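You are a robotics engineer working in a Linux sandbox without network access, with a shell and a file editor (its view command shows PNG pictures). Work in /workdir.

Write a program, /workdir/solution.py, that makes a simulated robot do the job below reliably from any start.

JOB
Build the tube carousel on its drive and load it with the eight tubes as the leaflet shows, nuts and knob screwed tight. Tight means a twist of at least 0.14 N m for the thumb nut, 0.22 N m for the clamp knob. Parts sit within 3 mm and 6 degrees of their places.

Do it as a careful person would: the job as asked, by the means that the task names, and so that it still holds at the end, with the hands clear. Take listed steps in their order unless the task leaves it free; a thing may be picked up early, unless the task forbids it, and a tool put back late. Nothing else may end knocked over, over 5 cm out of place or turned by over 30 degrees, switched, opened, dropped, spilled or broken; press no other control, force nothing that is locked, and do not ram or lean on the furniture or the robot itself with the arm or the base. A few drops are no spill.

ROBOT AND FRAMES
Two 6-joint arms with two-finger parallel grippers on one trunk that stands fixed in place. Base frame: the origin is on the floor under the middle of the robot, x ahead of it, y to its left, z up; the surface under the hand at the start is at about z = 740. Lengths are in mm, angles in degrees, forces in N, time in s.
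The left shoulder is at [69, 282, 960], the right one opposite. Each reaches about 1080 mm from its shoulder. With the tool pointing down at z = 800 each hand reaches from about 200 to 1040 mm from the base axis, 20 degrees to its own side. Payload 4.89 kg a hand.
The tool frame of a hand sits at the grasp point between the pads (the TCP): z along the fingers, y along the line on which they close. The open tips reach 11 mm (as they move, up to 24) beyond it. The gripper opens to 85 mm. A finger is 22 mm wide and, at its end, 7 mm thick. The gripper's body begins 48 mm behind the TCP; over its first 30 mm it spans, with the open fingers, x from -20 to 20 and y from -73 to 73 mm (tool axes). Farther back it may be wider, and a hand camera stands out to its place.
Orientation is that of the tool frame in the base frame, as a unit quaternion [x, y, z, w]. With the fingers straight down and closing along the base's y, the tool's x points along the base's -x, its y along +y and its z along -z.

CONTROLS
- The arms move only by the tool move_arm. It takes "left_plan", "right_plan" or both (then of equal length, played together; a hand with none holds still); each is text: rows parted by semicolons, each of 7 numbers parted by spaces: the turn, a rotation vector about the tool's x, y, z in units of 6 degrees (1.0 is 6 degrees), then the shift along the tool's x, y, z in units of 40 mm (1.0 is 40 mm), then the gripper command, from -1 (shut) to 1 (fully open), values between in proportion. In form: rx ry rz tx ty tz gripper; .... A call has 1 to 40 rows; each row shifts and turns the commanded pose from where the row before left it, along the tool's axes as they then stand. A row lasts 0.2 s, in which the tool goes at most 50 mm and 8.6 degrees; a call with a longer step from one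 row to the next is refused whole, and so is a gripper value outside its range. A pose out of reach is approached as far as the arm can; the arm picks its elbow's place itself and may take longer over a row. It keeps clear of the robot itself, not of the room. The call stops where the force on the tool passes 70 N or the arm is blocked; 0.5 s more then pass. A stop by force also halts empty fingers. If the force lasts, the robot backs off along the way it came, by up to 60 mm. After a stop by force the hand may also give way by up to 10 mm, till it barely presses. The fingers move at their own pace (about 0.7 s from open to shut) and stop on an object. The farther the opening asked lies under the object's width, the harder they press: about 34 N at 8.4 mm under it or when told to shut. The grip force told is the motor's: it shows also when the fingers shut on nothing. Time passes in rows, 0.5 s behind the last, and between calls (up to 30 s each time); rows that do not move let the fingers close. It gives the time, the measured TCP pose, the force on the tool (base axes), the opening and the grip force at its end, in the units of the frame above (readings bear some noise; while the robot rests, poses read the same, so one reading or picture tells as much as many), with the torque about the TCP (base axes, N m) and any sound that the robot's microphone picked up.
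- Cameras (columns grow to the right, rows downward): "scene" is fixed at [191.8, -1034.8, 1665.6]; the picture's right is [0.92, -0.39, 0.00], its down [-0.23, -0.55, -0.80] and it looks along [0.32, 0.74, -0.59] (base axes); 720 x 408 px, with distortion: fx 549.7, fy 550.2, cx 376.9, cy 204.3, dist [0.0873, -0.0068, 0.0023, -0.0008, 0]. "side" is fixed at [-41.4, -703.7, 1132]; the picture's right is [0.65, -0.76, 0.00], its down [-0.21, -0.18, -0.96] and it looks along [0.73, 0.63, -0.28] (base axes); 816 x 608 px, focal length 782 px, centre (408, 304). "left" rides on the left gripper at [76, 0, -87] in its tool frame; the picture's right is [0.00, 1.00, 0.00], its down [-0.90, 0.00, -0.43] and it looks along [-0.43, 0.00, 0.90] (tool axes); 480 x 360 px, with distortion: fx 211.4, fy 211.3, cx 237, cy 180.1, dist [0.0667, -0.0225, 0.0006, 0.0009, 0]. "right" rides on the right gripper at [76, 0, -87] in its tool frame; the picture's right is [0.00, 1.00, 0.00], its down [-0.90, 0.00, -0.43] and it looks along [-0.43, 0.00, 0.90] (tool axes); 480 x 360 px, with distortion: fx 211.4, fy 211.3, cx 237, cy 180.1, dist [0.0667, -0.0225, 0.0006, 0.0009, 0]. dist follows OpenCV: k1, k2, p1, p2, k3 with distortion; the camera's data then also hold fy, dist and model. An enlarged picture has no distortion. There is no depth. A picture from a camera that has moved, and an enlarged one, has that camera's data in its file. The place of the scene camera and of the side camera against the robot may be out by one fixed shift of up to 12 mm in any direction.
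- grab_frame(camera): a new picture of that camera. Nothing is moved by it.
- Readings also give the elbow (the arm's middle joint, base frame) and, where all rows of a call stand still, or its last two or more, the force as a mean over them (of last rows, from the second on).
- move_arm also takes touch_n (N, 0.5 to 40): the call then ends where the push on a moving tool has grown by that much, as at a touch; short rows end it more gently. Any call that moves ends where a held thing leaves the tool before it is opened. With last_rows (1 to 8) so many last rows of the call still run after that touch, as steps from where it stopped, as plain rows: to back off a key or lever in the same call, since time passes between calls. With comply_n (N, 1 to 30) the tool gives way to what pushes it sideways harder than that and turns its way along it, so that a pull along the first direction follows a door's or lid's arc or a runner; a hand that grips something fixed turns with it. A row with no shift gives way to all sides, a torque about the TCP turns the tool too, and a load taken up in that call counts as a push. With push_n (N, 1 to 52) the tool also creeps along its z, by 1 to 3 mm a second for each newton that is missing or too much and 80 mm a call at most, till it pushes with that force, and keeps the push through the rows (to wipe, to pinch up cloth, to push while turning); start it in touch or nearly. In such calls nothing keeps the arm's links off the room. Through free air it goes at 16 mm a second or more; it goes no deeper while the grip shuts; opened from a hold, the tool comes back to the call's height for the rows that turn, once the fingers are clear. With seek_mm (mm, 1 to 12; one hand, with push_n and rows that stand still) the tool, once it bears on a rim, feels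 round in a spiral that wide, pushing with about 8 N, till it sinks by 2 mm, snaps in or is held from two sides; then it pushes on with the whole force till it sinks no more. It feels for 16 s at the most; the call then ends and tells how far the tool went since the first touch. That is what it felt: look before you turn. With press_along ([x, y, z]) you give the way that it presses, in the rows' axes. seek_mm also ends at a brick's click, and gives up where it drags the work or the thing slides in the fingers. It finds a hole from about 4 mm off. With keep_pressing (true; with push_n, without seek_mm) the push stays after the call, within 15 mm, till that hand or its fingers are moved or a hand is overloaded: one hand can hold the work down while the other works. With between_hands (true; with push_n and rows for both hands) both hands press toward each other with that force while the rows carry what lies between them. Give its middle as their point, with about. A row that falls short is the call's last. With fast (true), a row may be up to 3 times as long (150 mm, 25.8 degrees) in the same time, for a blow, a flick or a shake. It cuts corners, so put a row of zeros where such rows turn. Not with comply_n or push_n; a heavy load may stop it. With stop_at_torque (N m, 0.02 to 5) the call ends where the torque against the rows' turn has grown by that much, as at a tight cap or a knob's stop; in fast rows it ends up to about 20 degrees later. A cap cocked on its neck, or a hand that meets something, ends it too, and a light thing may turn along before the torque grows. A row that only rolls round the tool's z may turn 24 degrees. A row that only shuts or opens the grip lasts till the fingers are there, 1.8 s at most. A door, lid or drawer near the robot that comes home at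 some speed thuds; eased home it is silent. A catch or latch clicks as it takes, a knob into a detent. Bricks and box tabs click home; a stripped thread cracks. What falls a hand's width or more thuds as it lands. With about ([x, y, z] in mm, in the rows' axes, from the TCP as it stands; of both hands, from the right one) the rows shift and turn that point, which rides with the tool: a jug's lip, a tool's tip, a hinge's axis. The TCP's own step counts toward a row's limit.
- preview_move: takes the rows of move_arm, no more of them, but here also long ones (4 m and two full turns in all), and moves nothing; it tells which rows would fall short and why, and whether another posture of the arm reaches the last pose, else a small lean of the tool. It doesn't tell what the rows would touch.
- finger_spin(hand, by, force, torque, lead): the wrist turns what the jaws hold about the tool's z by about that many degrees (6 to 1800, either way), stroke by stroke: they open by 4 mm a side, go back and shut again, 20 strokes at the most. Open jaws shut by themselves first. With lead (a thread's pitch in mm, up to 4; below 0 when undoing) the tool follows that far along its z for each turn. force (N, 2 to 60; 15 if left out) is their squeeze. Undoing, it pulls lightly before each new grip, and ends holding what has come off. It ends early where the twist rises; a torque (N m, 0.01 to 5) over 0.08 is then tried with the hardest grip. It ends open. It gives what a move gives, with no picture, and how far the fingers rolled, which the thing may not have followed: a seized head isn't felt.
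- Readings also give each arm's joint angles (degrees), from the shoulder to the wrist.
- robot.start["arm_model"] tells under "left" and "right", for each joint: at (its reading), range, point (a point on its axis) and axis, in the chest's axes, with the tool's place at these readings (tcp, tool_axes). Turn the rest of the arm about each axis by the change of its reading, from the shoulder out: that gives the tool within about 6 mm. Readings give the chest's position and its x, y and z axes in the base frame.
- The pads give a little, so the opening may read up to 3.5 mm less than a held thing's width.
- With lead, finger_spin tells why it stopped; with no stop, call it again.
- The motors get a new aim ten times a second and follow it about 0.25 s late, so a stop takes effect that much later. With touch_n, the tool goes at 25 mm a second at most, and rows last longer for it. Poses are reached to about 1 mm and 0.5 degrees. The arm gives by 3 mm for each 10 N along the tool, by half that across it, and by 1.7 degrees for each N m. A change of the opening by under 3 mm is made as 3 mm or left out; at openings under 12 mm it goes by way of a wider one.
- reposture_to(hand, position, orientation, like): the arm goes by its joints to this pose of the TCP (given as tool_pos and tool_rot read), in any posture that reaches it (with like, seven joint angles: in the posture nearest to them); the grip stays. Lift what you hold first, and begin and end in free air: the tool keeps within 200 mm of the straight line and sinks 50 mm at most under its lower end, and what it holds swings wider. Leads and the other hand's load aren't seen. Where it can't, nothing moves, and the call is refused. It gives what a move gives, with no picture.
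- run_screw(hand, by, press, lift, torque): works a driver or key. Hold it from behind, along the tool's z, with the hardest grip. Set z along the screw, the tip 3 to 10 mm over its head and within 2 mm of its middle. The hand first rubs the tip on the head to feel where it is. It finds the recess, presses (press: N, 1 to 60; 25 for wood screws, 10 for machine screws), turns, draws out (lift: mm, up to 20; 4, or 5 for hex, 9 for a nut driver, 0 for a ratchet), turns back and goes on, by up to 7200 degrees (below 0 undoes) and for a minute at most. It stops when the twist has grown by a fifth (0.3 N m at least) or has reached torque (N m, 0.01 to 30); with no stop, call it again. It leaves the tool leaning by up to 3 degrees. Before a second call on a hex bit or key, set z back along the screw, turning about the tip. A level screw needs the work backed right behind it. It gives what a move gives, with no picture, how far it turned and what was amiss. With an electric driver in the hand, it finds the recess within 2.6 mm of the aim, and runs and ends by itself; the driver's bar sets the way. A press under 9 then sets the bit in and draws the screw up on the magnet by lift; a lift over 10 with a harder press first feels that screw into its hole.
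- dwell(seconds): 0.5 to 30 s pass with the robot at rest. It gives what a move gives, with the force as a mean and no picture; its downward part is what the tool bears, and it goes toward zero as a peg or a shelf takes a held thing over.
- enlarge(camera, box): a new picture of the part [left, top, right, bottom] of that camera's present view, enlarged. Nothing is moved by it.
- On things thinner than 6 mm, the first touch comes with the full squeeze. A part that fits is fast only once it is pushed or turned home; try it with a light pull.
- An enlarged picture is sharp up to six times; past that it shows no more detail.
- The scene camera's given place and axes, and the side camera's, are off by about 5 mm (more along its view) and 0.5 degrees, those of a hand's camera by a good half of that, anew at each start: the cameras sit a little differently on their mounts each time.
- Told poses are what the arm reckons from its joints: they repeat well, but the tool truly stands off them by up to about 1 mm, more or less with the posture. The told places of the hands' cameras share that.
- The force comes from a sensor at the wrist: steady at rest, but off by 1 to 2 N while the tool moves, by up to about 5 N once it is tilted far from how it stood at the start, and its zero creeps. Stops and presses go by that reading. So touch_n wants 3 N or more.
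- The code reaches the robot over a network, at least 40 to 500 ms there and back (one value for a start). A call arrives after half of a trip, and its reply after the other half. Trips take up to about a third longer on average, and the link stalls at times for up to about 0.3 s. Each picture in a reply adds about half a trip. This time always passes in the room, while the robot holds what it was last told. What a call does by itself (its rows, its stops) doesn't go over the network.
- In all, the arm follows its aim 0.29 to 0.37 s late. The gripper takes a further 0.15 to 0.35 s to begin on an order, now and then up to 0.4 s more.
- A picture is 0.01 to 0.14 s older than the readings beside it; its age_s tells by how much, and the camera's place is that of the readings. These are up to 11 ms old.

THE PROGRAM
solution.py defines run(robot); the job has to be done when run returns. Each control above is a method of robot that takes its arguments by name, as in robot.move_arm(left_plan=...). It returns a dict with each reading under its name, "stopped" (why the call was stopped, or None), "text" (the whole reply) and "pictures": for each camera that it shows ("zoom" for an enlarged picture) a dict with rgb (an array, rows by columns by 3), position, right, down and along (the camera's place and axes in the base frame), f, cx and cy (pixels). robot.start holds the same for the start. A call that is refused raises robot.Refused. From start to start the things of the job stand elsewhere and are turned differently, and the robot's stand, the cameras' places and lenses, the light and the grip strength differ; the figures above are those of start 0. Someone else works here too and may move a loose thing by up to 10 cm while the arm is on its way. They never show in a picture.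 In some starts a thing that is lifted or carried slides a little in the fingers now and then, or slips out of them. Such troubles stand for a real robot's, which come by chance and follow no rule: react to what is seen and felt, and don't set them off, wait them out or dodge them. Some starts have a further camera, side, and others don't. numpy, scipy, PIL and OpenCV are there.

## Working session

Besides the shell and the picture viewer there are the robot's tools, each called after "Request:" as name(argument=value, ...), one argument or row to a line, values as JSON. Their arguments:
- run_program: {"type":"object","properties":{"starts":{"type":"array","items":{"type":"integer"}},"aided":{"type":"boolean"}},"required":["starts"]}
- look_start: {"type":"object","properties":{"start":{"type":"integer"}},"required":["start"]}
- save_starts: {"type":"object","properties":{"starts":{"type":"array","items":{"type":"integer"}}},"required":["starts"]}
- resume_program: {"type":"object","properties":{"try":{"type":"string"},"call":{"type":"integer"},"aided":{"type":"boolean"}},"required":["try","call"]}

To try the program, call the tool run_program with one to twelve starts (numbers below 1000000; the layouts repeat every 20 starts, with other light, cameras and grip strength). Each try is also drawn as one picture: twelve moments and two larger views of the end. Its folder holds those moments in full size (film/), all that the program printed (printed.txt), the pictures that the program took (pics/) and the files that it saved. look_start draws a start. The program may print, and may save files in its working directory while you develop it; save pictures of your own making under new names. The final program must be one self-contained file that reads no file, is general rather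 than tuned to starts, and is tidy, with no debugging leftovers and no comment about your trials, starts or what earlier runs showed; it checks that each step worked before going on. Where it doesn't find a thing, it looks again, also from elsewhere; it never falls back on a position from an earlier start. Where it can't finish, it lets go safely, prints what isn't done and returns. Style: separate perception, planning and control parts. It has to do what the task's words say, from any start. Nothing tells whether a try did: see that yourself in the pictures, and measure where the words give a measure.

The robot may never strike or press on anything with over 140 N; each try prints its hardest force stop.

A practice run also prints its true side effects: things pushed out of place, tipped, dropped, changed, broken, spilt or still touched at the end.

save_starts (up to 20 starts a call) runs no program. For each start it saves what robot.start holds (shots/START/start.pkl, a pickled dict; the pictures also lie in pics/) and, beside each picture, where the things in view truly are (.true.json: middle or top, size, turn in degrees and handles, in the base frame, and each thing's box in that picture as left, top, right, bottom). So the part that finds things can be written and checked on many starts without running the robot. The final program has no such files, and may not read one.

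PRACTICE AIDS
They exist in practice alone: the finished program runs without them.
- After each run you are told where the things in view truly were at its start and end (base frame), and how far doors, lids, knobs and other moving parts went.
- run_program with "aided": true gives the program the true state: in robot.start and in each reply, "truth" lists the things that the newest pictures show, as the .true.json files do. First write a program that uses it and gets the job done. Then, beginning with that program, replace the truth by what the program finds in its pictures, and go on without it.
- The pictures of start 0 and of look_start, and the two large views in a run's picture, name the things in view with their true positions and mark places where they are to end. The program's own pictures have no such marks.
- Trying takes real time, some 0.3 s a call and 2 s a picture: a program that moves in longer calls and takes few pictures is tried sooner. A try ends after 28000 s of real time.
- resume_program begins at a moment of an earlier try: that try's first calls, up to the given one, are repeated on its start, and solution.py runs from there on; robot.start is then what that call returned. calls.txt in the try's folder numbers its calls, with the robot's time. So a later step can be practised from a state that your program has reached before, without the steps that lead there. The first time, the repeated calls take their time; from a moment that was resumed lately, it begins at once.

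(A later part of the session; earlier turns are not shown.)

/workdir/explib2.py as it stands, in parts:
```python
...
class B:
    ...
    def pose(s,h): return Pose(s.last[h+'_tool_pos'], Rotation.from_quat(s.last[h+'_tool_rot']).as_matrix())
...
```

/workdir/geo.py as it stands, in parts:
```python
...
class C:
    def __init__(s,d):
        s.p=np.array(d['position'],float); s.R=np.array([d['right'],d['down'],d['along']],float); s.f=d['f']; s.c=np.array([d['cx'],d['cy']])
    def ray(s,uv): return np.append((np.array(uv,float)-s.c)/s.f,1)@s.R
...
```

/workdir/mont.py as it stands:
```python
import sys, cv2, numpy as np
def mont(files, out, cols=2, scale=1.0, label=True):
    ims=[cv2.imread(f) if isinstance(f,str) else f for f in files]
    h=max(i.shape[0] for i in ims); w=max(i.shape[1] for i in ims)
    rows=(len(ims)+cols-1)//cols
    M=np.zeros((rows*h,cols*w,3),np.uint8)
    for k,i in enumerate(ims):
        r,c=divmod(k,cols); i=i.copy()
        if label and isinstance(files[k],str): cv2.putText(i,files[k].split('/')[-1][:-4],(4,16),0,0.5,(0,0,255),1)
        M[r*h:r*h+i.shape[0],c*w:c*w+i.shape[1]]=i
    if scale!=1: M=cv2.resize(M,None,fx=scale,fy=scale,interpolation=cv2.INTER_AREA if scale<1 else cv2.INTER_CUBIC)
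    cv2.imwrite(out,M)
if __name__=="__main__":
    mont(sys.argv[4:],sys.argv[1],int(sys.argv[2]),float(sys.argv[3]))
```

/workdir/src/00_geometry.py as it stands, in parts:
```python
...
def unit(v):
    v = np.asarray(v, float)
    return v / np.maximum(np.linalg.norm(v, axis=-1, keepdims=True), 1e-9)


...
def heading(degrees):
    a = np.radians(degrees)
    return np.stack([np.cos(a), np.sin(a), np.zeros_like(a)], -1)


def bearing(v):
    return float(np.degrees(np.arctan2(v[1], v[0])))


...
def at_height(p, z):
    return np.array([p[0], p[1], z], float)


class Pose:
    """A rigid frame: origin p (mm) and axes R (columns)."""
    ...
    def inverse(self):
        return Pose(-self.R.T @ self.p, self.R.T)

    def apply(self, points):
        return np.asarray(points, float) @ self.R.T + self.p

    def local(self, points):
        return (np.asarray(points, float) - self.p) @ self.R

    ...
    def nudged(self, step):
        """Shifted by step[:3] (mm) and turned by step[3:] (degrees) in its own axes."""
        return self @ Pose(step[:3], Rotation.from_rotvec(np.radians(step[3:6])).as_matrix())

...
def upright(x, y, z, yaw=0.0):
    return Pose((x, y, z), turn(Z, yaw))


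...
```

View /workdir/view/a.png

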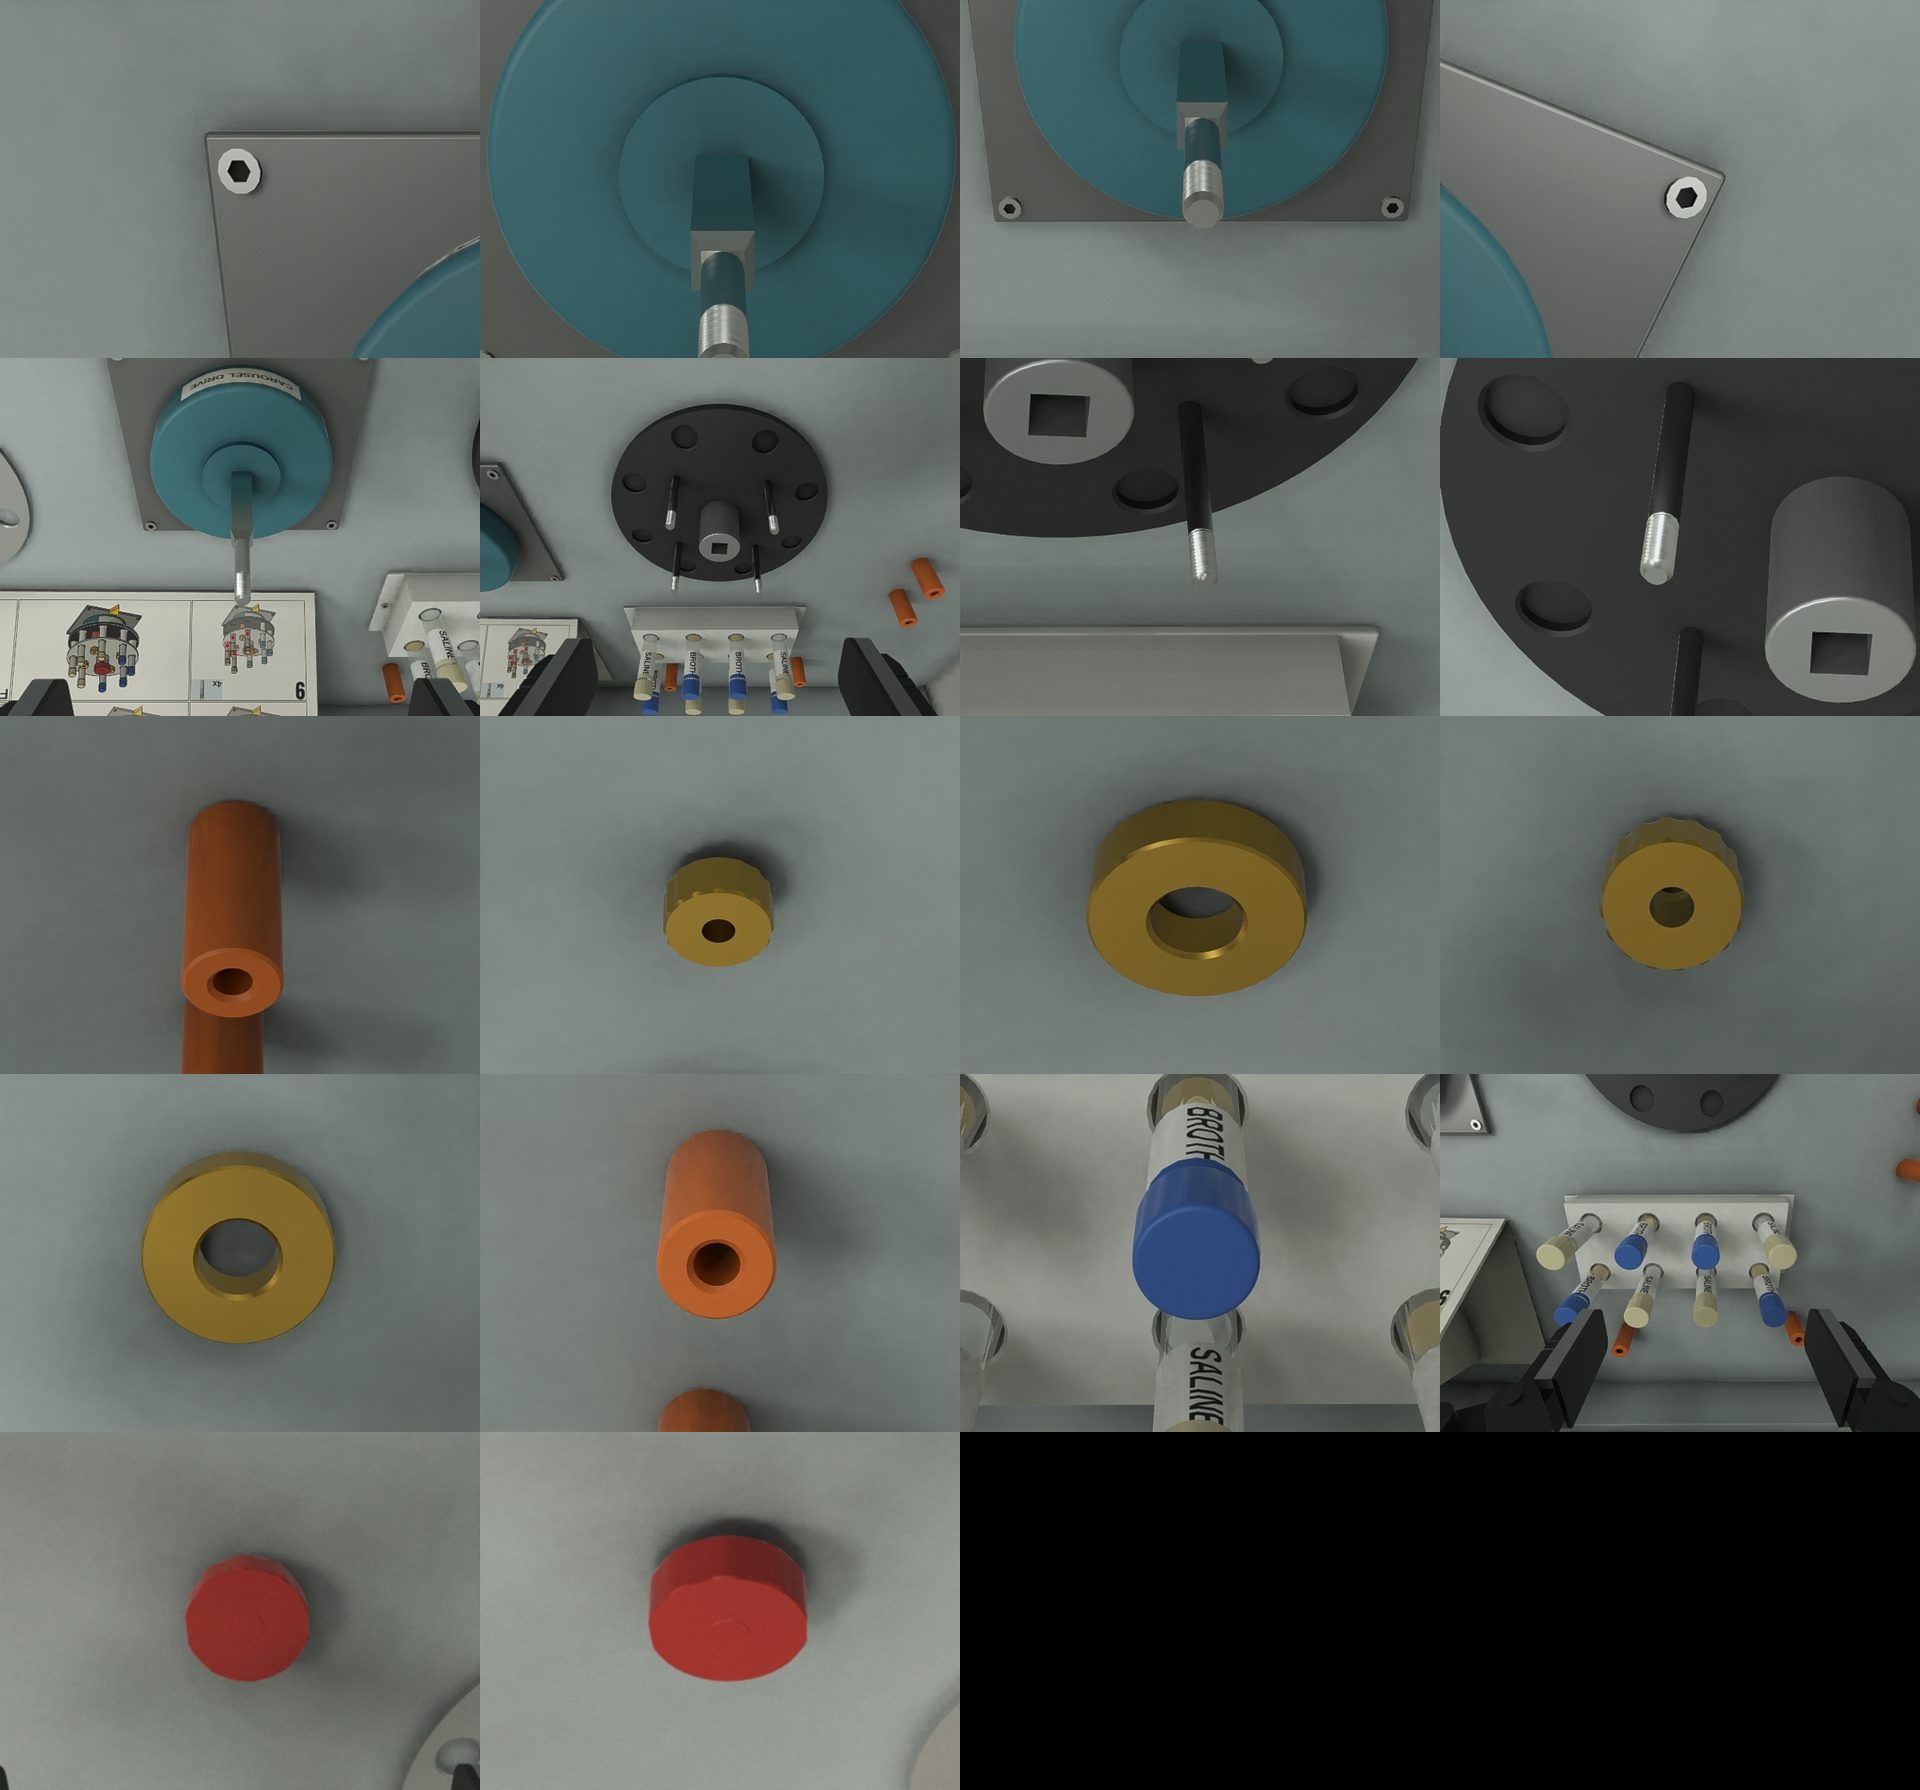

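```bash
cd /workdir; cat > src/10_edges.py <<'EOF'


# ======================================================================================
# PERCEPTION: pictures, and fitting models of known shape to their edges
# ======================================================================================

ANY = np.zeros(3)                       # colour changes expected when stepping outward over an edge
BRIGHTER = unit([1, 1, 1])
DARKER = -BRIGHTER


class View:
    """An undistorted picture from a hand camera, with the tool pose at which it was taken."""

    def __init__(self, picture, tool, mount, white=(1, 1, 1)):
        self.rgb = np.asarray(picture["rgb"])
        self.f = float(picture["f"])
        self.centre = np.array([picture["cx"], picture["cy"]], float)
        self.tool = tool
        self.camera = tool @ mount
        self.size = np.array(self.rgb.shape[1::-1])
        self.colour = self.rgb.astype(np.float32) / np.asarray(white, np.float32)
        self.smooth = cv2.GaussianBlur(self.colour, (0, 0), 0.9)
        self.grad = [cv2.Sobel(self.smooth, cv2.CV_32F, *d, ksize=3) / 8 for d in ((1, 0), (0, 1))]
        power = (self.grad[0] ** 2 + self.grad[1] ** 2).sum(2)
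        self.noise = max(float(np.sqrt(np.median(power))), 0.003 * float(np.median(self.colour)))

    def project(self, points, camera=None):
        q = (camera or self.camera).local(points)
        return q[..., :2] / np.maximum(q[..., 2:], 1.0) * self.f + self.centre

    def pixel_size(self, points):
        return self.camera.local(points)[..., 2] / self.f

    def ray(self, pixels):
        q = (np.asarray(pixels, float) - self.centre) / self.f
        return np.concatenate([q, np.ones_like(q[..., :1])], -1) @ self.camera.R.T

    def on_level(self, pixels, z):
        ray = self.ray(pixels)
        return self.camera.p + ray * (z - self.camera.p[2]) / np.minimum(ray[..., 2:], -1e-3)

    def contains(self, pixels, margin=2):
        return np.all((pixels >= margin) & (pixels <= self.size - 1 - margin), -1)

    def sample(self, image, pixels):
        flat = np.asarray(pixels, np.float32).reshape(-1, 2)
        padded = np.zeros((-(-len(flat) // 1024) * 1024, 2), np.float32)
        padded[:len(flat)] = flat
        values = cv2.remap(image, padded.reshape(-1, 1024, 2), None, cv2.INTER_LINEAR,
                           borderMode=cv2.BORDER_REPLICATE)
        return values.reshape(len(padded), -1)[:len(flat)].reshape(np.shape(pixels)[:-1] + image.shape[2:])


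class Outline:
    """Points on a model's edges, each with its outward and its running direction and its colour change."""

    def __init__(self, points, outward, along, change):
        self.points = np.asarray(points, float)
        self.outward, self.along, self.change = (
            np.broadcast_to(np.asarray(v, float), self.points.shape) for v in (outward, along, change))

    def placed(self, pose):
        return Outline(pose.apply(self.points), self.outward @ pose.R.T, self.along @ pose.R.T, self.change)

    def only(self, keep):
        return Outline(self.points[keep], self.outward[keep], self.along[keep], self.change[keep])


def joined(outlines):
    return Outline(*(np.concatenate([getattr(o, name) for o in outlines])
                     for name in ("points", "outward", "along", "change")))


def circle(centre, radius, change=ANY, count=40, middle=0.0, span=360.0):
    angles = middle + span * ((np.arange(count) + 0.5) / count - 0.5)
    return Outline(np.asarray(centre) + radius * heading(angles), heading(angles), heading(angles + 90), change)


def line(start, end, outward, change=ANY, count=12):
    share = (np.arange(count)[:, None] + 0.5) / count
    start, end = np.asarray(start, float), np.asarray(end, float)
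    return Outline(start + share * (end - start), outward, unit(end - start), change)


def flanks(eye, centre, radius, low, high, change=ANY, count=10):
    """The two lines that bound an upright cylinder as it is seen from the point eye."""
    to_eye = np.asarray(eye)[:2] - np.asarray(centre)[:2]
    spread = np.degrees(np.arccos(min(radius / max(np.linalg.norm(to_eye), 1e-6), 1.0)))
    sides = [heading(bearing(to_eye) + s * spread) for s in (-1, 1)]
    return joined([line(at_height(centre, low) + radius * s, at_height(centre, high) + radius * s, s, change, count)
                   for s in sides])


def image_normals(view, outline):
    """Pixels of the outline, and the unit normals there that point outward in the picture."""
    pixels = view.project(outline.points)
    run = unit(view.project(outline.points + 0.1 * outline.along) - pixels)
    normal = np.stack([run[:, 1], -run[:, 0]], 1)
    out = view.project(outline.points + 0.1 * outline.outward) - pixels
    return pixels, normal * np.where((normal * out).sum(1) < 0, -1, 1)[:, None]


def edge_response(slope, change):
    """How strongly colour slopes show the expected change; where none is expected any change counts."""
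    return np.where(np.any(change != 0, -1), (slope * change).sum(-1), np.linalg.norm(slope, axis=-1))


def agreement(view, outline, shifts):
    """For each shift of the outline, how well the picture's edges run along it (about 0 to 1)."""
    _, normal = image_normals(view, outline)
    pixels = view.project(outline.points + np.asarray(shifts, float)[:, None])
    gx, gy = (view.sample(g, pixels) for g in view.grad)
    across = edge_response(gx * normal[:, :1] + gy * normal[:, 1:], outline.change)
    lengthwise = ((gx * normal[:, 1:] - gy * normal[:, :1]) ** 2).sum(-1)
    power = (gx ** 2 + gy ** 2).sum(-1) + (4 * view.noise) ** 2
    return (view.contains(pixels) * (across * np.abs(across) - lengthwise) / power).mean(1)


def best_shift(view, outline, reach, step, axes=(X, Y)):
    """The shift within reach at which the outline agrees best with the picture, and that agreement."""
    ticks = np.arange(-reach, reach + step / 2, step)
    shifts = (ticks[:, None, None] * axes[0] + ticks[None, :, None] * axes[1]).reshape(-1, 3)
    scores = agreement(view, outline, shifts)
    return shifts[np.argmax(scores)], float(scores.max())


def find_edges(view, outline, reach):
    """For each point the pixel of the best edge within reach (mm), its normal, and whether there is one."""
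    pixels, normal = image_normals(view, outline)
    span = np.maximum(reach / view.pixel_size(outline.points), 2.0)
    ticks = np.linspace(-1, 1, 33)
    probes = pixels[:, None] + (span[:, None] * ticks)[..., None] * normal[:, None]
    gx, gy = (view.sample(g, probes) for g in view.grad)
    nx, ny = normal[:, None, :1], normal[:, None, 1:]
    response = edge_response(gx * nx + gy * ny, outline.change[:, None])
    lengthwise = np.linalg.norm(gx * ny - gy * nx, axis=-1)
    mid = response[:, 1:-1]
    peak = (mid >= response[:, :-2]) & (mid > response[:, 2:]) & (mid > 2.5 * view.noise)
    peak &= lengthwise[:, 1:-1] < 0.7 * mid
    merit = peak * np.sqrt(np.maximum(mid, 0)) * np.exp(-ticks[1:-1] ** 2)
    rows, best = np.arange(len(pixels)), merit.argmax(1) + 1
    before, at, after = (response[rows, best + k] for k in (-1, 0, 1))
    vertex = np.clip(0.5 * (before - after) / np.minimum(before - 2 * at + after, -1e-9), -1, 1)
    found = pixels + normal * (span * (ticks[best] + vertex * (ticks[1] - ticks[0])))[:, None]
    return found, normal, (merit.max(1) > 0) & view.contains(found, 3)


def fit_edges(views, model, start, reaches, firmness=0.0, mount=None):
    """Adjusts the parameters of model(parameters, view) until it lies on the edges in the views.

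    firmness ties each parameter to its start; mount(parameters), if given, is the camera's place on the
    tool. Returns the parameters and the share of the outline that has an edge within the last reach.
    """
    start = np.array(start, float)
    params, tie = start.copy(), np.diag(np.broadcast_to(firmness, start.shape).astype(float))
    for reach in reaches:
        seen = []
        for view in views:
            if mount:
                view.camera = view.tool @ mount(params)
            outline = model(params, view)
            seen.append((view, *find_edges(view, outline, reach), view.pixel_size(outline.points)))

        def misses(p):
            return np.concatenate([
                (scale * ((view.project(model(p, view).points, mount and view.tool @ mount(p)) - found)
                          * normal).sum(1))[valid] for view, found, normal, valid, scale in seen])

        miss = misses(params)
        if len(miss) < 2 * len(params) + 4:
            return params, 0.0
        slope = np.stack([(misses(params + 0.01 * e) - miss) / 0.01 for e in np.eye(len(params))], 1)
        step = np.zeros(len(params))
        for width in reach * np.array([1, 0.6, 0.35, 0.25, 0.25]):
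            weight = 1 / (1 + ((miss + slope @ step) / width) ** 2) ** 2
            normal_matrix = slope.T @ (weight[:, None] * slope) + tie ** 2 + 1e-6 * np.eye(len(params))
            step = -np.linalg.solve(normal_matrix, slope.T @ (weight * miss) + tie ** 2 @ (params - start))
        params = params + step
    total = sum(len(valid) for _, _, _, valid, _ in seen)
    return params, float((np.abs(misses(params)) < 0.6 * reaches[-1]).sum() / total)
EOF
cat > devlib.py <<'EOF'
import pickle, glob
exec(open('/workdir/src/00_geometry.py').read()); exec(open('/workdir/src/10_edges.py').read())
from mont import mont
np.set_printoptions(precision=2,suppress=True,linewidth=200)
MOUNT=Pose([76.2,0,-86.6],np.array([[0,1,0],[-0.9026,0,-0.4305],[-0.4305,0,0.9026]]).T)
def tool_of(x): return Pose(x[2][x[1]+'_tool_pos'],Rotation.from_quat(x[2][x[1]+'_tool_rot']).as_matrix())
def views(L,tags,mount=MOUNT,hand=None): return [View(x[3],tool_of(x),mount) for x in L if x[0] in tags and (hand is None or x[1]==hand)]
def draw(v,o,scale=1,crop=None):
    im=cv2.resize(v.rgb[:,:,::-1],None,fx=scale,fy=scale,interpolation=cv2.INTER_CUBIC)
    for u in (v.project(o.points)+0.5)*scale-0.5:
        if np.all(np.abs(u)<5000): cv2.circle(im,tuple(int(round(a*16)) for a in u),12,(0,255,0),-1,cv2.LINE_AA,4)
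    return im
EOF
cat > t_geo.py <<'EOF'
exec(open('devlib.py').read())
L=pickle.load(open('runs/005_start0/log.pkl','rb')); L0=pickle.load(open('runs/003_start0/log.pkl','rb'))
V=views(L,['screw','drive'])+views(L,['shaftside'])
def m(p,v):
    return joined([circle((p[9]*a,p[10]*b,0),p[12],BRIGHTER,18) for a in(-1,1) for b in (-1,1)]).placed(upright(p[6],p[7],p[11],p[8]))
mt=lambda p:MOUNT.nudged(p[:6])
p=np.array([0,0,0,0,0,0,666,-11.5,0,64,69,748,2.])
p,s=fit_edges(V,m,p,[5,4,3,2,1,.6,.5],firmness=[.05]*6+[0]*5+[.5,0],mount=mt); print(p,s)
M=mt(p); print(M.p); D=upright(p[6],p[7],0,p[8])
for v in V[:10]:
    o=m(p,v); f,n,ok=find_edges(v,o,.6); r=((v.project(o.points)-f)*n).sum(1)*v.pixel_size(o.points); print(ok.sum(),round(r[ok].std(),3),end='; ')
pickle.dump((M.p,M.R,D.p,D.R),open('cal0.pkl','wb'))
def fitc(tags,c,r,change=ANY,span=360,LL=L,reach=[1.5,1,.6,.4],mid=0,mount=M,zf=0):
    V=views(LL,tags,mount)
    def m(p,v): return circle(p[:3],p[3],change,60,bearing(v.camera.p-p[:3])+mid,span)
    p,s=fit_edges(V,m,[*c,r],reach,firmness=[0,0,zf,0]); print(tags,p,round(s,2)); return p
print()
fitc(['boss','shaftside'],[*D.p[:2],776],22)
fitc(['boss','shaftside'],[*D.p[:2],770],54)
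fitc(['shaft','shaftside'],[*D.p[:2],872],3,reach=[1,.6,.4])
fitc(['nut','nutside'],[440,-33,754],3.2,BRIGHTER)
fitc(['nut','nutside'],[440,-33,754],10.2)
fitc(['ring','ringside'],[506,-94,752],21.5,span=180,mid=180)
fitc(['ring','ringside'],[506,-94,751],9,BRIGHTER,span=140)
fitc(['spacer','spacerside'],[712,436,779],3.5,BRIGHTER)
fitc(['spacer','spacerside'],[712,436,779],9,span=180,mid=180)
fitc(['tube'],[805,250,843],9,span=180,mid=180)
LL=L+L0
fitc(['lower','lowerside'],[642,231,748],90,BRIGHTER,LL=LL,span=200,mid=180,reach=[3,1.5,1,.6])
fitc(['lowerhub','stud'],[642,231,788],16,DARKER,LL=LL,span=200,mid=180,reach=[2,1,.6,.4])
for k in range(4): fitc(['lower','stud'],np.array([642,231,803])+48*heading(41+90*k),2.6,DARKER,LL=LL,span=200,mid=180,reach=[2,1,.6,.4])
for k in range(0,8,2): fitc(['lower','stud'],np.array([642,231,748])+72*heading(18.5+45*k),9,BRIGHTER,LL=LL,span=160,mid=180,reach=[2,1,.6,.4])
V=views(L,['shaft','shaftside'],M)
def m(p,v): return joined([line(6*heading(a)*p[1]/6+5*heading(a+90)+Z*p[0],6*heading(a)*p[1]/6-5*heading(a+90)+Z*p[0],heading(a)) for a in (0,90,180,270)]).placed(D@upright(0,0,0,p[2]))
print('square',fit_edges(V,m,[828,6,0],[1,.6,.4]))
V=views(L0,['lowerhub'],M)
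def m(p,v): return joined([line(heading(a)*p[3]+5*heading(a+90),heading(a)*p[3]-5*heading(a+90),heading(a),BRIGHTER) for a in (0,90,180,270)]).placed(upright(*p[:3],p[4]))
print('bore',fit_edges(V,m,[642,231,788,6.3,-4],[2,1,.6,.4]))
EOF
python3 t_geo.py
```

```text
[ -0.11   6.52   5.27   1.16  -0.16   0.41 666.84 -11.8   -0.44  62.5   67.5  748.45   1.73] 0.125
[ 68.05  -0.11 -84.65]
72 0.355; 13 0.272; 15 0.234; 15 0.256; 16 0.278; 27 0.699; 5 0.088; 0 nan; 6 0.407; 2 0.062; 
['boss', 'shaftside'] [665.81 -11.59 776.6   22.2 ] 0.16
['boss', 'shaftside'] [666.93 -11.49 771.16  54.52] 0.17
['shaft', 'shaftside'] [667.04 -11.96 873.45   3.25] 0.2
['nut', 'nutside'] [439.78 -33.28 747.26   5.9 ] 0.12
['nut', 'nutside'] [440.55 -32.94 752.84   9.89] 0.31
['ring', 'ringside'] [505.02 -95.46 755.44  21.45] 0.35
['ring', 'ringside'] [506. -94. 751.   9.] 0.0
['spacer', 'spacerside'] [712.66 437.11 776.51   3.29] 0.08
['spacer', 'spacerside'] [712.18 435.82 780.02   8.09] 0.21
['tube'] [803.99 248.85 854.21   8.07] 0.39
['lower', 'lowerside'] [642.12 229.19 747.21  91.93] 0.32
['lowerhub', 'stud'] [640.57 228.9  790.93  15.57] 0.29
['lower', 'stud'] [676.91 261.03 807.72   1.46] 0.08
['lower', 'stud'] [609.45 266.67 802.87   3.52] 0.07
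['lower', 'stud'] [605.68 198.93 805.14   1.7 ] 0.04
['lower', 'stud'] [671.67 194.86 802.99   2.88] 0.09
['lower', 'stud'] [707.8  251.1  752.47   9.26] 0.2
['lower', 'stud'] [621.39 297.99 747.48   9.73] 0.14
['lower', 'stud'] [577.28 207.74 758.06  10.69] 0.08
['lower', 'stud'] [668.08 162.43 748.58   7.07] 0.06
square (array([830.11,   6.  ,  -1.44]), 0.1701388888888889)
bore (array([641.23, 229.93, 792.62,   6.52, -13.76]), 0.1736111111111111)
numpy/_core/_methods.py:222: RuntimeWarning: Degrees of freedom <= 0 for slice
  ret = _var(a, axis=axis, dtype=dtype, out=out, ddof=ddof,
numpy/_core/_methods.py:180: RuntimeWarning: invalid value encountered in divide
  arrmean = um.true_divide(arrmean, div, out=arrmean,
numpy/_core/_methods.py:214: RuntimeWarning: invalid value encountered in scalar divide
  ret = ret.dtype.type(ret / rcount)
```

```bash
cd /workdir; python3 - <<'EOF'
s=open('t_geo.py').read()
a=s.index("def m(p,v):"); b=s.index("pickle.dump")
s=s[:a]+'''
from scipy.optimize import least_squares
obs=[]
for v in views(L,['screw','shaftside']):
    for a in (-1,1):
        for b in (-1,1):
            c=np.array([666+64*a,-11.5+69*b,748])
            if not v.contains(v.project(c),40): continue
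            mod=lambda p,v: joined([circle((p[0],p[1],748),2.0,BRIGHTER,24),circle((p[0],p[1],748),4.2,ANY,24)])
            sh,sc=best_shift(v,mod(c,v),8,0.4)
            p,s=fit_edges([v],mod,(c+sh)[:2],[.8,.5,.4])
            if sc>.4: obs.append((v,a,b,v.project(at_height(p,748))))
print(len(obs))
def res(p):
    M=MOUNT.nudged(p[:6]); D=upright(p[6],p[7],p[11],p[8])
    return np.concatenate([(v.project(D.apply([p[9]*a,p[10]*b,0]),v.tool@M)-uv)*v.pixel_size(D.p) for v,a,b,uv in obs]+[p[:6]*0.01,[(p[11]-748)*0.01]])
r=least_squares(res,np.array([0,0,0,0,0,0,666,-11.5,0,64,69,748.]),loss='soft_l1',f_scale=.2); p=r.x; print(p,r.fun.std()); print(r.fun[:60])
M=MOUNT.nudged(p[:6]); print(M.p); D=upright(p[6],p[7],0,p[8])
'''+s[b:]
open('t_geo.py','w').write(s)
EOF
python3 t_geo.py
```

```text
22
[ -0.03  -0.09   0.6    0.28   0.23   0.26 663.78 -10.06  -0.07  63.17  68.18 748.62] 0.17940744587418087
[-0.1  -0.01 -0.23  0.11 -0.11  0.24 -0.08 -0.1   0.12  0.16  0.05  0.13  0.48  0.06  0.07 -0.01 -0.08  0.09 -0.11  0.21  0.21  0.12  0.04  0.02 -0.13 -0.48 -0.09 -0.16 -0.04 -0.51 -0.13 -0.31  0.03
 -0.07 -0.12 -0.13  0.    0.09  0.09 -0.01  0.17  0.2   0.5  -0.16 -0.   -0.    0.01  0.    0.    0.    0.01]
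[ 76.02  -0.03 -86.02]

['boss', 'shaftside'] [663.89 -10.06 776.51  24.01] 0.65
['boss', 'shaftside'] [663.8   -9.81 770.33  54.88] 0.3
['shaft', 'shaftside'] [663.74  -9.99 872.21   3.5 ] 0.44
['nut', 'nutside'] [439.95 -33.8  754.71   3.33] 0.61
['nut', 'nutside'] [439.87 -33.85 754.81  10.48] 0.67
['ring', 'ringside'] [505.82 -93.75 751.04  22.65] 0.68
['ring', 'ringside'] [505.62 -93.87 751.38   9.32] 0.76
['spacer', 'spacerside'] [711.39 435.42 779.96   3.53] 0.73
['spacer', 'spacerside'] [711.76 435.7  779.78   9.55] 0.65
['tube'] [804.63 249.54 845.39   9.06] 0.84
['lower', 'lowerside'] [641.64 230.77 747.2   90.72] 0.9
['lowerhub', 'stud'] [641.72 230.25 787.15  15.91] 0.54
['lower', 'stud'] [679.42 263.6  800.96   3.05] 0.18
['lower', 'stud'] [608.7  268.25 804.53   2.5 ] 0.34
['lower', 'stud'] [603.52 198.12 800.75   2.85] 0.18
['lower', 'stud'] [674.74 193.06 802.69   3.06] 0.14
['lower', 'stud'] [711.62 254.27 747.37   9.17] 0.39
['lower', 'stud'] [617.47 299.86 747.84   9.44] 0.17
['lower', 'stud'] [571.11 206.58 746.51   9.79] 0.2
['lower', 'stud'] [666.28 159.61 746.47   8.8 ] 0.47
square (array([828.06,   5.76,  -0.23]), 0.4131944444444444)
bore (array([641.63, 230.92, 788.76,   6.23,  -3.93]), 0.9305555555555556)
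```

```bash
cd /workdir; cat > t2.py <<'EOF'
exec(open('devlib.py').read())
L=pickle.load(open('runs/005_start0/log.pkl','rb')); L0=pickle.load(open('runs/003_start0/log.pkl','rb'))
a=pickle.load(open('cal0.pkl','rb')); M=Pose(*a[:2]); D=Pose(*a[2:])
ims=[]
def show(tag,k,f,LL=L,mount=M):
    v=views(LL,[tag],mount)[k]; o=f(v); im=draw(v,o,2); c=(v.project(o.points).mean(0)*2).astype(int); c=np.clip(c,240,[720,476]); ims.append(im[c[1]-240:c[1]+240,c[0]-240:c[0]+240])
def fit(tags,mod,p0,LL=L,reach=[1,.6,.4]):
    p,s=fit_edges(views(LL,tags,M),mod,p0,reach); print(tags,p,round(s,2)); 
    for t in tags: show(t,0,lambda v:mod(p,v),LL)
fit(['ring','ringside'],lambda p,v:joined([circle((*p[:2],p[2]),21.2),circle((*p[:2],p[2]),10),circle((*p[:2],p[2]-.8),22,span=180,middle=bearing(p[:2]-v.camera.p[:2])),circle((*p[:2],p[2]-1),9)]),[505.7,-93.8,752])
fit(['spacer','spacerside'],lambda p,v:joined([circle((*p[:2],p[2]-1),3.5),circle((*p[:2],p[2]-.8),9,span=180,middle=bearing(p[:2]-v.camera.p[:2])),flanks(v.camera.p,p,9,745,778)]),[711.6,435.6,780])
fit(['nut','nutside'],lambda p,v:joined([circle((*p[:2],p[2]),3.3),circle((*p[:2],p[2]),10.4)]),[439.9,-33.8,754])
fit(['shaft'],lambda p,v:joined([circle((*p[:2],p[2]),3),flanks(v.camera.p,p,4,835,868)]),[*D.p[:2],872])
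fit(['boss'],lambda p,v:joined([circle((*p[:2],p[2]),24),circle((*p[:2],770),55)]),[*D.p[:2],776])
mont(ims,'view/a.png',4,1)
EOF
python3 t2.py
```

```text
['ring', 'ringside'] [505.48 -93.79 752.64] 0.4
['spacer', 'spacerside'] [711.39 435.42 781.06] 0.7
['nut', 'nutside'] [439.95 -33.8  754.71] 0.63
['shaft'] [664.36  -9.94 872.93] 0.41
['boss'] [663.9   -9.98 776.55] 0.49
```

View /workdir/view/a.png

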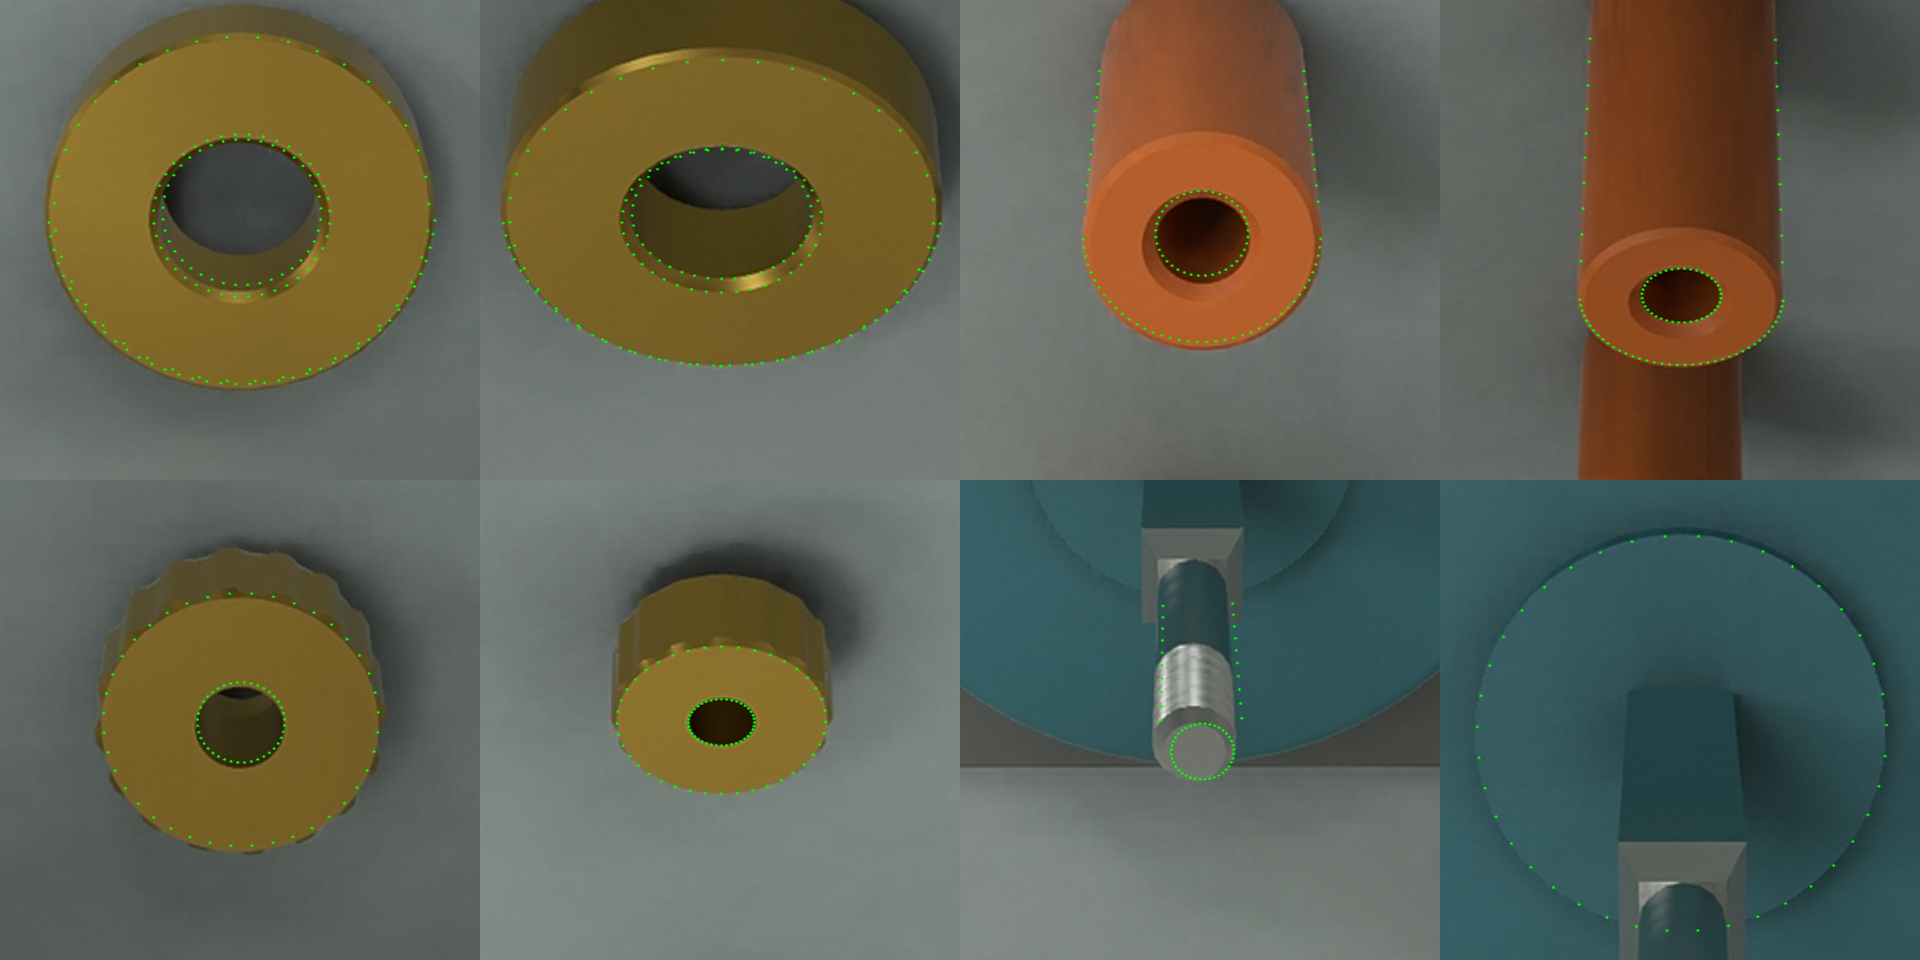

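```bash
cd /workdir; cat > t3.py <<'EOF'
exec(open('devlib.py').read())
from scipy.optimize import least_squares
L=pickle.load(open('runs/005_start0/log.pkl','rb')); L0=pickle.load(open('runs/003_start0/log.pkl','rb'))
a=pickle.load(open('cal0.pkl','rb')); M=Pose(*a[:2]); D=Pose(*a[2:])
def told(x):
    p=x[3]; R=np.array([p['right'],p['down'],p['along']]).T; U,_,Vt=np.linalg.svd(R); return Pose(p['position'],U@Vt)@MOUNT.inverse()
LM={}; obs=[]
def add(x,name,c,mod,reach=2):
    v=View(x[3],tool_of(x),M); c=np.array(c,float)
    if not v.contains(v.project(c),30): return
    m=lambda p,v: mod(np.array([p[0],p[1],c[2]]))
    sh,sc=best_shift(v,m(c,v),reach,0.2)
    p,s=fit_edges([v],m,(c+sh)[:2],[.6,.4,.3])
    if sc>.4: LM[name]=c; obs.append((x,v,name,v.project(at_height(p,c[2]))))
for x in L+L0:
    if x[1]!='left': continue
    if x[0] in('screw','shaftside','drive'):
        for a in (-1,1):
            for b in (-1,1): add(x,f's{a}{b}',D.apply([63*a,68*b,748]),lambda c:joined([circle(c,2.0,BRIGHTER,24),circle(c,4.2,ANY,24)]))
    if x[0] in('nut','nutside'): add(x,'nut',[440,-33.8,754],lambda c:circle(c,3.3,BRIGHTER))
    if x[0] in('spacer','spacerside'): add(x,'sp',[711.4,435.4,779],lambda c:circle(c,3.5,BRIGHTER))
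    if x[0] in('boss','shaftside'): add(x,'boss',[*D.p[:2],776],lambda c:circle(c,24))
    if x[0] in('lowerhub','stud'): add(x,'hub',[641.6,230.9,788],lambda c:joined([line(heading(a)*6.23+5*heading(a+90),heading(a)*6.23-5*heading(a+90),heading(a),BRIGHTER) for a in (0,90,180,270)]).placed(upright(*c,-4)))
names=list(LM); print(len(obs))
for mode,fs,br in (('tool',0,0),('cam',0,0),('tool',1,0),('cam',1,0),('tool',1,1),('cam',1,1)):
    T=[tool_of(o[0]) if mode=='tool' else told(o[0]) for o in obs]
    def res(p):
        Mm=MOUNT.nudged(p[:6]); P=p[10:].reshape(-1,3); B=Rotation.from_rotvec(np.radians(p[7:10])*br).as_matrix()
        out=[]
        for (x,v,n,uv),t in zip(obs,T):
            q=P[names.index(n)]; u=v.project(q,Pose(t.p,B@t.R)@Mm); u=(u-v.centre)*(1+fs*p[6]/100)+v.centre
            out.append((u-uv)*v.pixel_size(q))
        return np.concatenate(out+[p[:10]*0.01])
    r=least_squares(res,np.concatenate([np.zeros(10)]+[LM[n] for n in names])); p=r.x
    print(mode,fs,br,p[:10],'rms',r.fun[:-10].std().round(3))
    if (fs,br)==(0,0) or br: print('   ',{n:q.round(2).tolist() for n,q in zip(names,p[10:].reshape(-1,3))})
EOF
python3 t3.py
```

```text
74
tool 0 0 [ 0.24 -1.39  0.36 -0.03  0.25 -0.    0.    0.   -0.   -0.  ] rms 0.223
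    {'s-1-1': [601.03, -78.41, 749.52], 's-11': [600.46, 57.79, 749.13], 's1-1': [726.93, -77.96, 749.55], 's11': [726.62, 58.07, 749.55], 'boss': [663.82, -10.09, 777.04], 'hub': [641.62, 230.64, 788.13], 'sp': [711.71, 435.81, 779.87], 'nut': [439.97, -33.36, 755.16]}
cam 0 0 [ 0.45 -1.17  2.05  0.1   0.19  0.14 -0.    0.   -0.    0.  ] rms 0.164
    {'s-1-1': [601.42, -77.66, 748.91], 's-11': [601.22, 58.29, 748.23], 's1-1': [727.02, -77.6, 749.13], 's11': [727.18, 58.18, 748.83], 'boss': [664.28, -9.73, 776.66], 'hub': [641.98, 231.37, 787.85], 'sp': [711.93, 436.34, 779.57], 'nut': [440.22, -32.98, 754.88]}
tool 1 0 [ 0.23 -1.39  0.26 -0.03  0.26 -0.01  0.03  0.   -0.   -0.  ] rms 0.223
cam 1 0 [ 0.31 -1.11  1.01  0.1   0.23  0.09  0.36  0.    0.   -0.  ] rms 0.162
tool 1 1 [ 0.78 -1.96  0.63 -0.08  0.13  0.04  0.48  0.25  0.3   0.15] rms 0.207
    {'s-1-1': [600.39, -77.36, 749.1], 's-11': [599.7, 58.23, 749.47], 's1-1': [725.79, -76.73, 748.62], 's11': [725.28, 58.65, 749.27], 'boss': [662.99, -9.33, 776.51], 'hub': [641.04, 231.33, 787.24], 'sp': [711.23, 436.34, 779.01], 'nut': [439.53, -32.86, 754.15]}
cam 1 1 [ 0.4  -1.19  1.17  0.11  0.21  0.08  0.45  0.08  0.05  0.01] rms 0.161
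    {'s-1-1': [601.43, -77.4, 748.94], 's-11': [601.06, 58.37, 748.42], 's1-1': [726.9, -77.18, 749.03], 's11': [726.84, 58.4, 748.96], 'boss': [664.15, -9.51, 776.69], 'hub': [641.89, 231.56, 787.76], 'sp': [711.85, 436.47, 779.5], 'nut': [440.16, -32.85, 754.76]}
```

```bash
cd /workdir; cat >> t3.py <<'EOF'
print()
for hand in ('left','right'):
  seen=set(); S=[]
  for x in L+L0:
    if x[1]!=hand: continue
    k=tuple(x[2][hand+'_tool_pos'])
    if k in seen: continue
    seen.add(k); S.append((tool_of(x),told(x),x[0]))
  def res(p):
    B=Rotation.from_rotvec(np.radians(p[9:12])).as_matrix()
    out=[]
    for t,c,_ in S:
        c2=c.nudged(p[:6]); out+= [t.p-c2.p-p[6:9], Rotation.from_matrix(t.R@(B@c2.R).T).as_rotvec(degrees=True)]
    return np.concatenate(out+[p*1e-3])
  r=least_squares(res,np.zeros(12)); print(hand,r.x.round(3)); print(r.fun[:-12].reshape(-1,6).std(0))
# per view residuals
T=[told(o[0]) for o in obs]; fs=br=0
def res(p):
    Mm=MOUNT.nudged(p[:6]); P=p[10:].reshape(-1,3)
    return np.concatenate([(v.project(P[names.index(n)],t@Mm)-uv)*v.pixel_size(P[names.index(n)]) for (x,v,n,uv),t in zip(obs,T)]+[p[:10]*.01])
r=least_squares(res,np.concatenate([np.zeros(10)]+[LM[n] for n in names])); e=r.fun[:-10].reshape(-1,2)
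for k,(o,ee) in enumerate(zip(obs,e)):
    if k<36 or o[2] in('nut','sp'): print(o[0][0],o[2],round(o[1].tool.yaw),round(o[1].f),ee,end=' | ')
EOF
python3 t3.py | tail -6
```

```text
left [-0.17 -0.04  0.18 -0.01  0.   -0.01 -0.19 -0.42 -0.2   0.01  0.07 -0.02]
[0.15 0.16 0.15 0.05 0.05 0.05]
right [-0.2   0.05 -0.31  0.03 -0.02  0.06  0.76 -0.43 -0.03  0.07  0.11  0.07]
[0.12 0.12 0.17 0.03 0.02 0.06]
drive s-1-1 -180 364 [0.01 0.01] | drive s-11 -180 364 [-0.19  0.14] | drive s1-1 -180 364 [0.11 0.03] | drive s11 -180 364 [-0.11 -0.13] | screw s-1-1 -180 1287 [-0.19 -0.1 ] | screw s-11 -180 1287 [-0.08 -0.17] | screw s1-1 -180 1263 [-0.19 -0.21] | screw s11 -180 1265 [-0.21 -0.31] | boss boss -180 1058 [-0.14  0.02] | drive s-1-1 -70 364 [-0.06 -0.02] | drive s-11 -70 364 [0.22 0.19] | drive s1-1 -70 364 [-0.03 -0.12] | drive s11 -70 364 [0.14 0.2 ] | screw s-1-1 -70 1278 [ 0.08 -0.34] | screw s-11 -70 1267 [-0.13 -0.38] | screw s1-1 -70 1286 [ 0.01 -0.24] | screw s11 -70 1265 [-0.09 -0.26] | boss boss -70 1058 [ 0.05 -0.12] | drive s-1-1 -30 365 [-0.01  0.21] | drive s-11 -30 365 [-0.08  0.28] | drive s1-1 -30 365 [0.13 0.09] | drive s11 -30 365 [-0.24  0.13] | screw s-1-1 -30 1268 [-0.1   0.02] | screw s-11 -30 1268 [-0.16 -0.1 ] | screw s1-1 -30 1286 [0.04 0.06] | screw s11 -30 1273 [-0.19 -0.09] | boss boss -30 1058 [ 0.05 -0.01] | drive s-1-1 -30 364 [0.06 0.28] | drive s-11 -30 364 [-0.05  0.35] | drive s1-1 -30 364 [ 0.4  -0.09] | drive s11 -30 364 [0.16 0.33] | screw s-1-1 -30 1268 [ 0.   -0.12] | screw s-11 -30 1268 [-0.21 -0.1 ] | screw s1-1 -30 1286 [-0.04 -0.01] | screw s11 -30 1273 [-0.16 -0.1 ] | boss boss -30 1058 [-0.04  0.06] | spacerside sp -180 1267 [-0.18  0.01] | nutside nut 140 1267 [ 0.06 -0.13] | nut nut 180 1265 [ 0.02 -0.12] | nut nut -110 1263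 [-0.09  0.13] | nut nut 110 1263 [-0.05  0.22] | spacer sp -180 1263 [0.06 0.06] | spacer sp -110 1265 [0.01 0.03] | spacer sp 110 1265 [-0.03 -0.11] | 
```

```bash
cd /workdir; python3 - <<'EOF'
s=open('t3.py').read()
s=s[:s.index("for mode,fs,br")]
s+='''
T=[told(o[0]) for o in obs]
for use in ([1,1,0,0,0],[1,1,1,0,0],[1,1,1,1,1]):
    def res(p):
        Mm=MOUNT.nudged(p[:6]); P=p[11:].reshape(-1,3); q=p[6:11]*use
        B=Rotation.from_rotvec(np.radians([q[3],q[4],0])).as_matrix()
        return np.concatenate([((v.project(P[names.index(n)],Pose(t.p,B@t.R)@Mm)-v.centre)*(1+q[2]/100)+v.centre+q[:2]-uv)*v.pixel_size(P[names.index(n)]) for (x,v,n,uv),t in zip(obs,T)]+[p[:11]*.01])
    r=least_squares(res,np.concatenate([np.zeros(11)]+[LM[n] for n in names])); p=r.x
    print(p[:11],r.fun[:-11].std().round(3),{n:q.round(2).tolist() for n,q in zip(names,p[11:].reshape(-1,3))})
'''
open('t4.py','w').write(s)
EOF
python3 t4.py
```

```text
74
[ 0.66 -1.07  1.67  0.16  0.12  0.18 -0.27 -0.59 -0.   -0.    0.  ] 0.126 {'s-1-1': [601.3, -77.68, 749.05], 's-11': [601.24, 58.41, 748.37], 's1-1': [727.06, -77.75, 749.26], 's11': [727.34, 58.2, 748.96], 'boss': [664.31, -9.73, 776.53], 'hub': [641.98, 231.32, 787.7], 'sp': [711.93, 436.32, 779.5], 'nut': [440.21, -33.0, 754.79]}
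[ 0.58 -1.04  1.12  0.16  0.14  0.15 -0.26 -0.59  0.19 -0.    0.  ] 0.126 {'s-1-1': [601.34, -77.7, 749.13], 's-11': [601.22, 58.38, 748.43], 's1-1': [727.1, -77.72, 749.31], 's11': [727.3, 58.22, 749.03], 'boss': [664.31, -9.73, 776.59], 'hub': [641.98, 231.33, 787.74], 'sp': [711.93, 436.32, 779.55], 'nut': [440.21, -33.0, 754.83]}
[ 0.63 -0.93  1.47  0.2   0.13  0.08 -0.3  -0.59  0.19  0.13 -0.03] 0.123 {'s-1-1': [601.59, -77.28, 748.92], 's-11': [601.31, 58.66, 748.51], 's1-1': [727.21, -77.14, 749.23], 's11': [727.25, 58.63, 749.23], 'boss': [664.4, -9.38, 776.66], 'hub': [642.04, 231.62, 787.79], 'sp': [711.98, 436.55, 779.58], 'nut': [440.29, -32.76, 754.77]}
```

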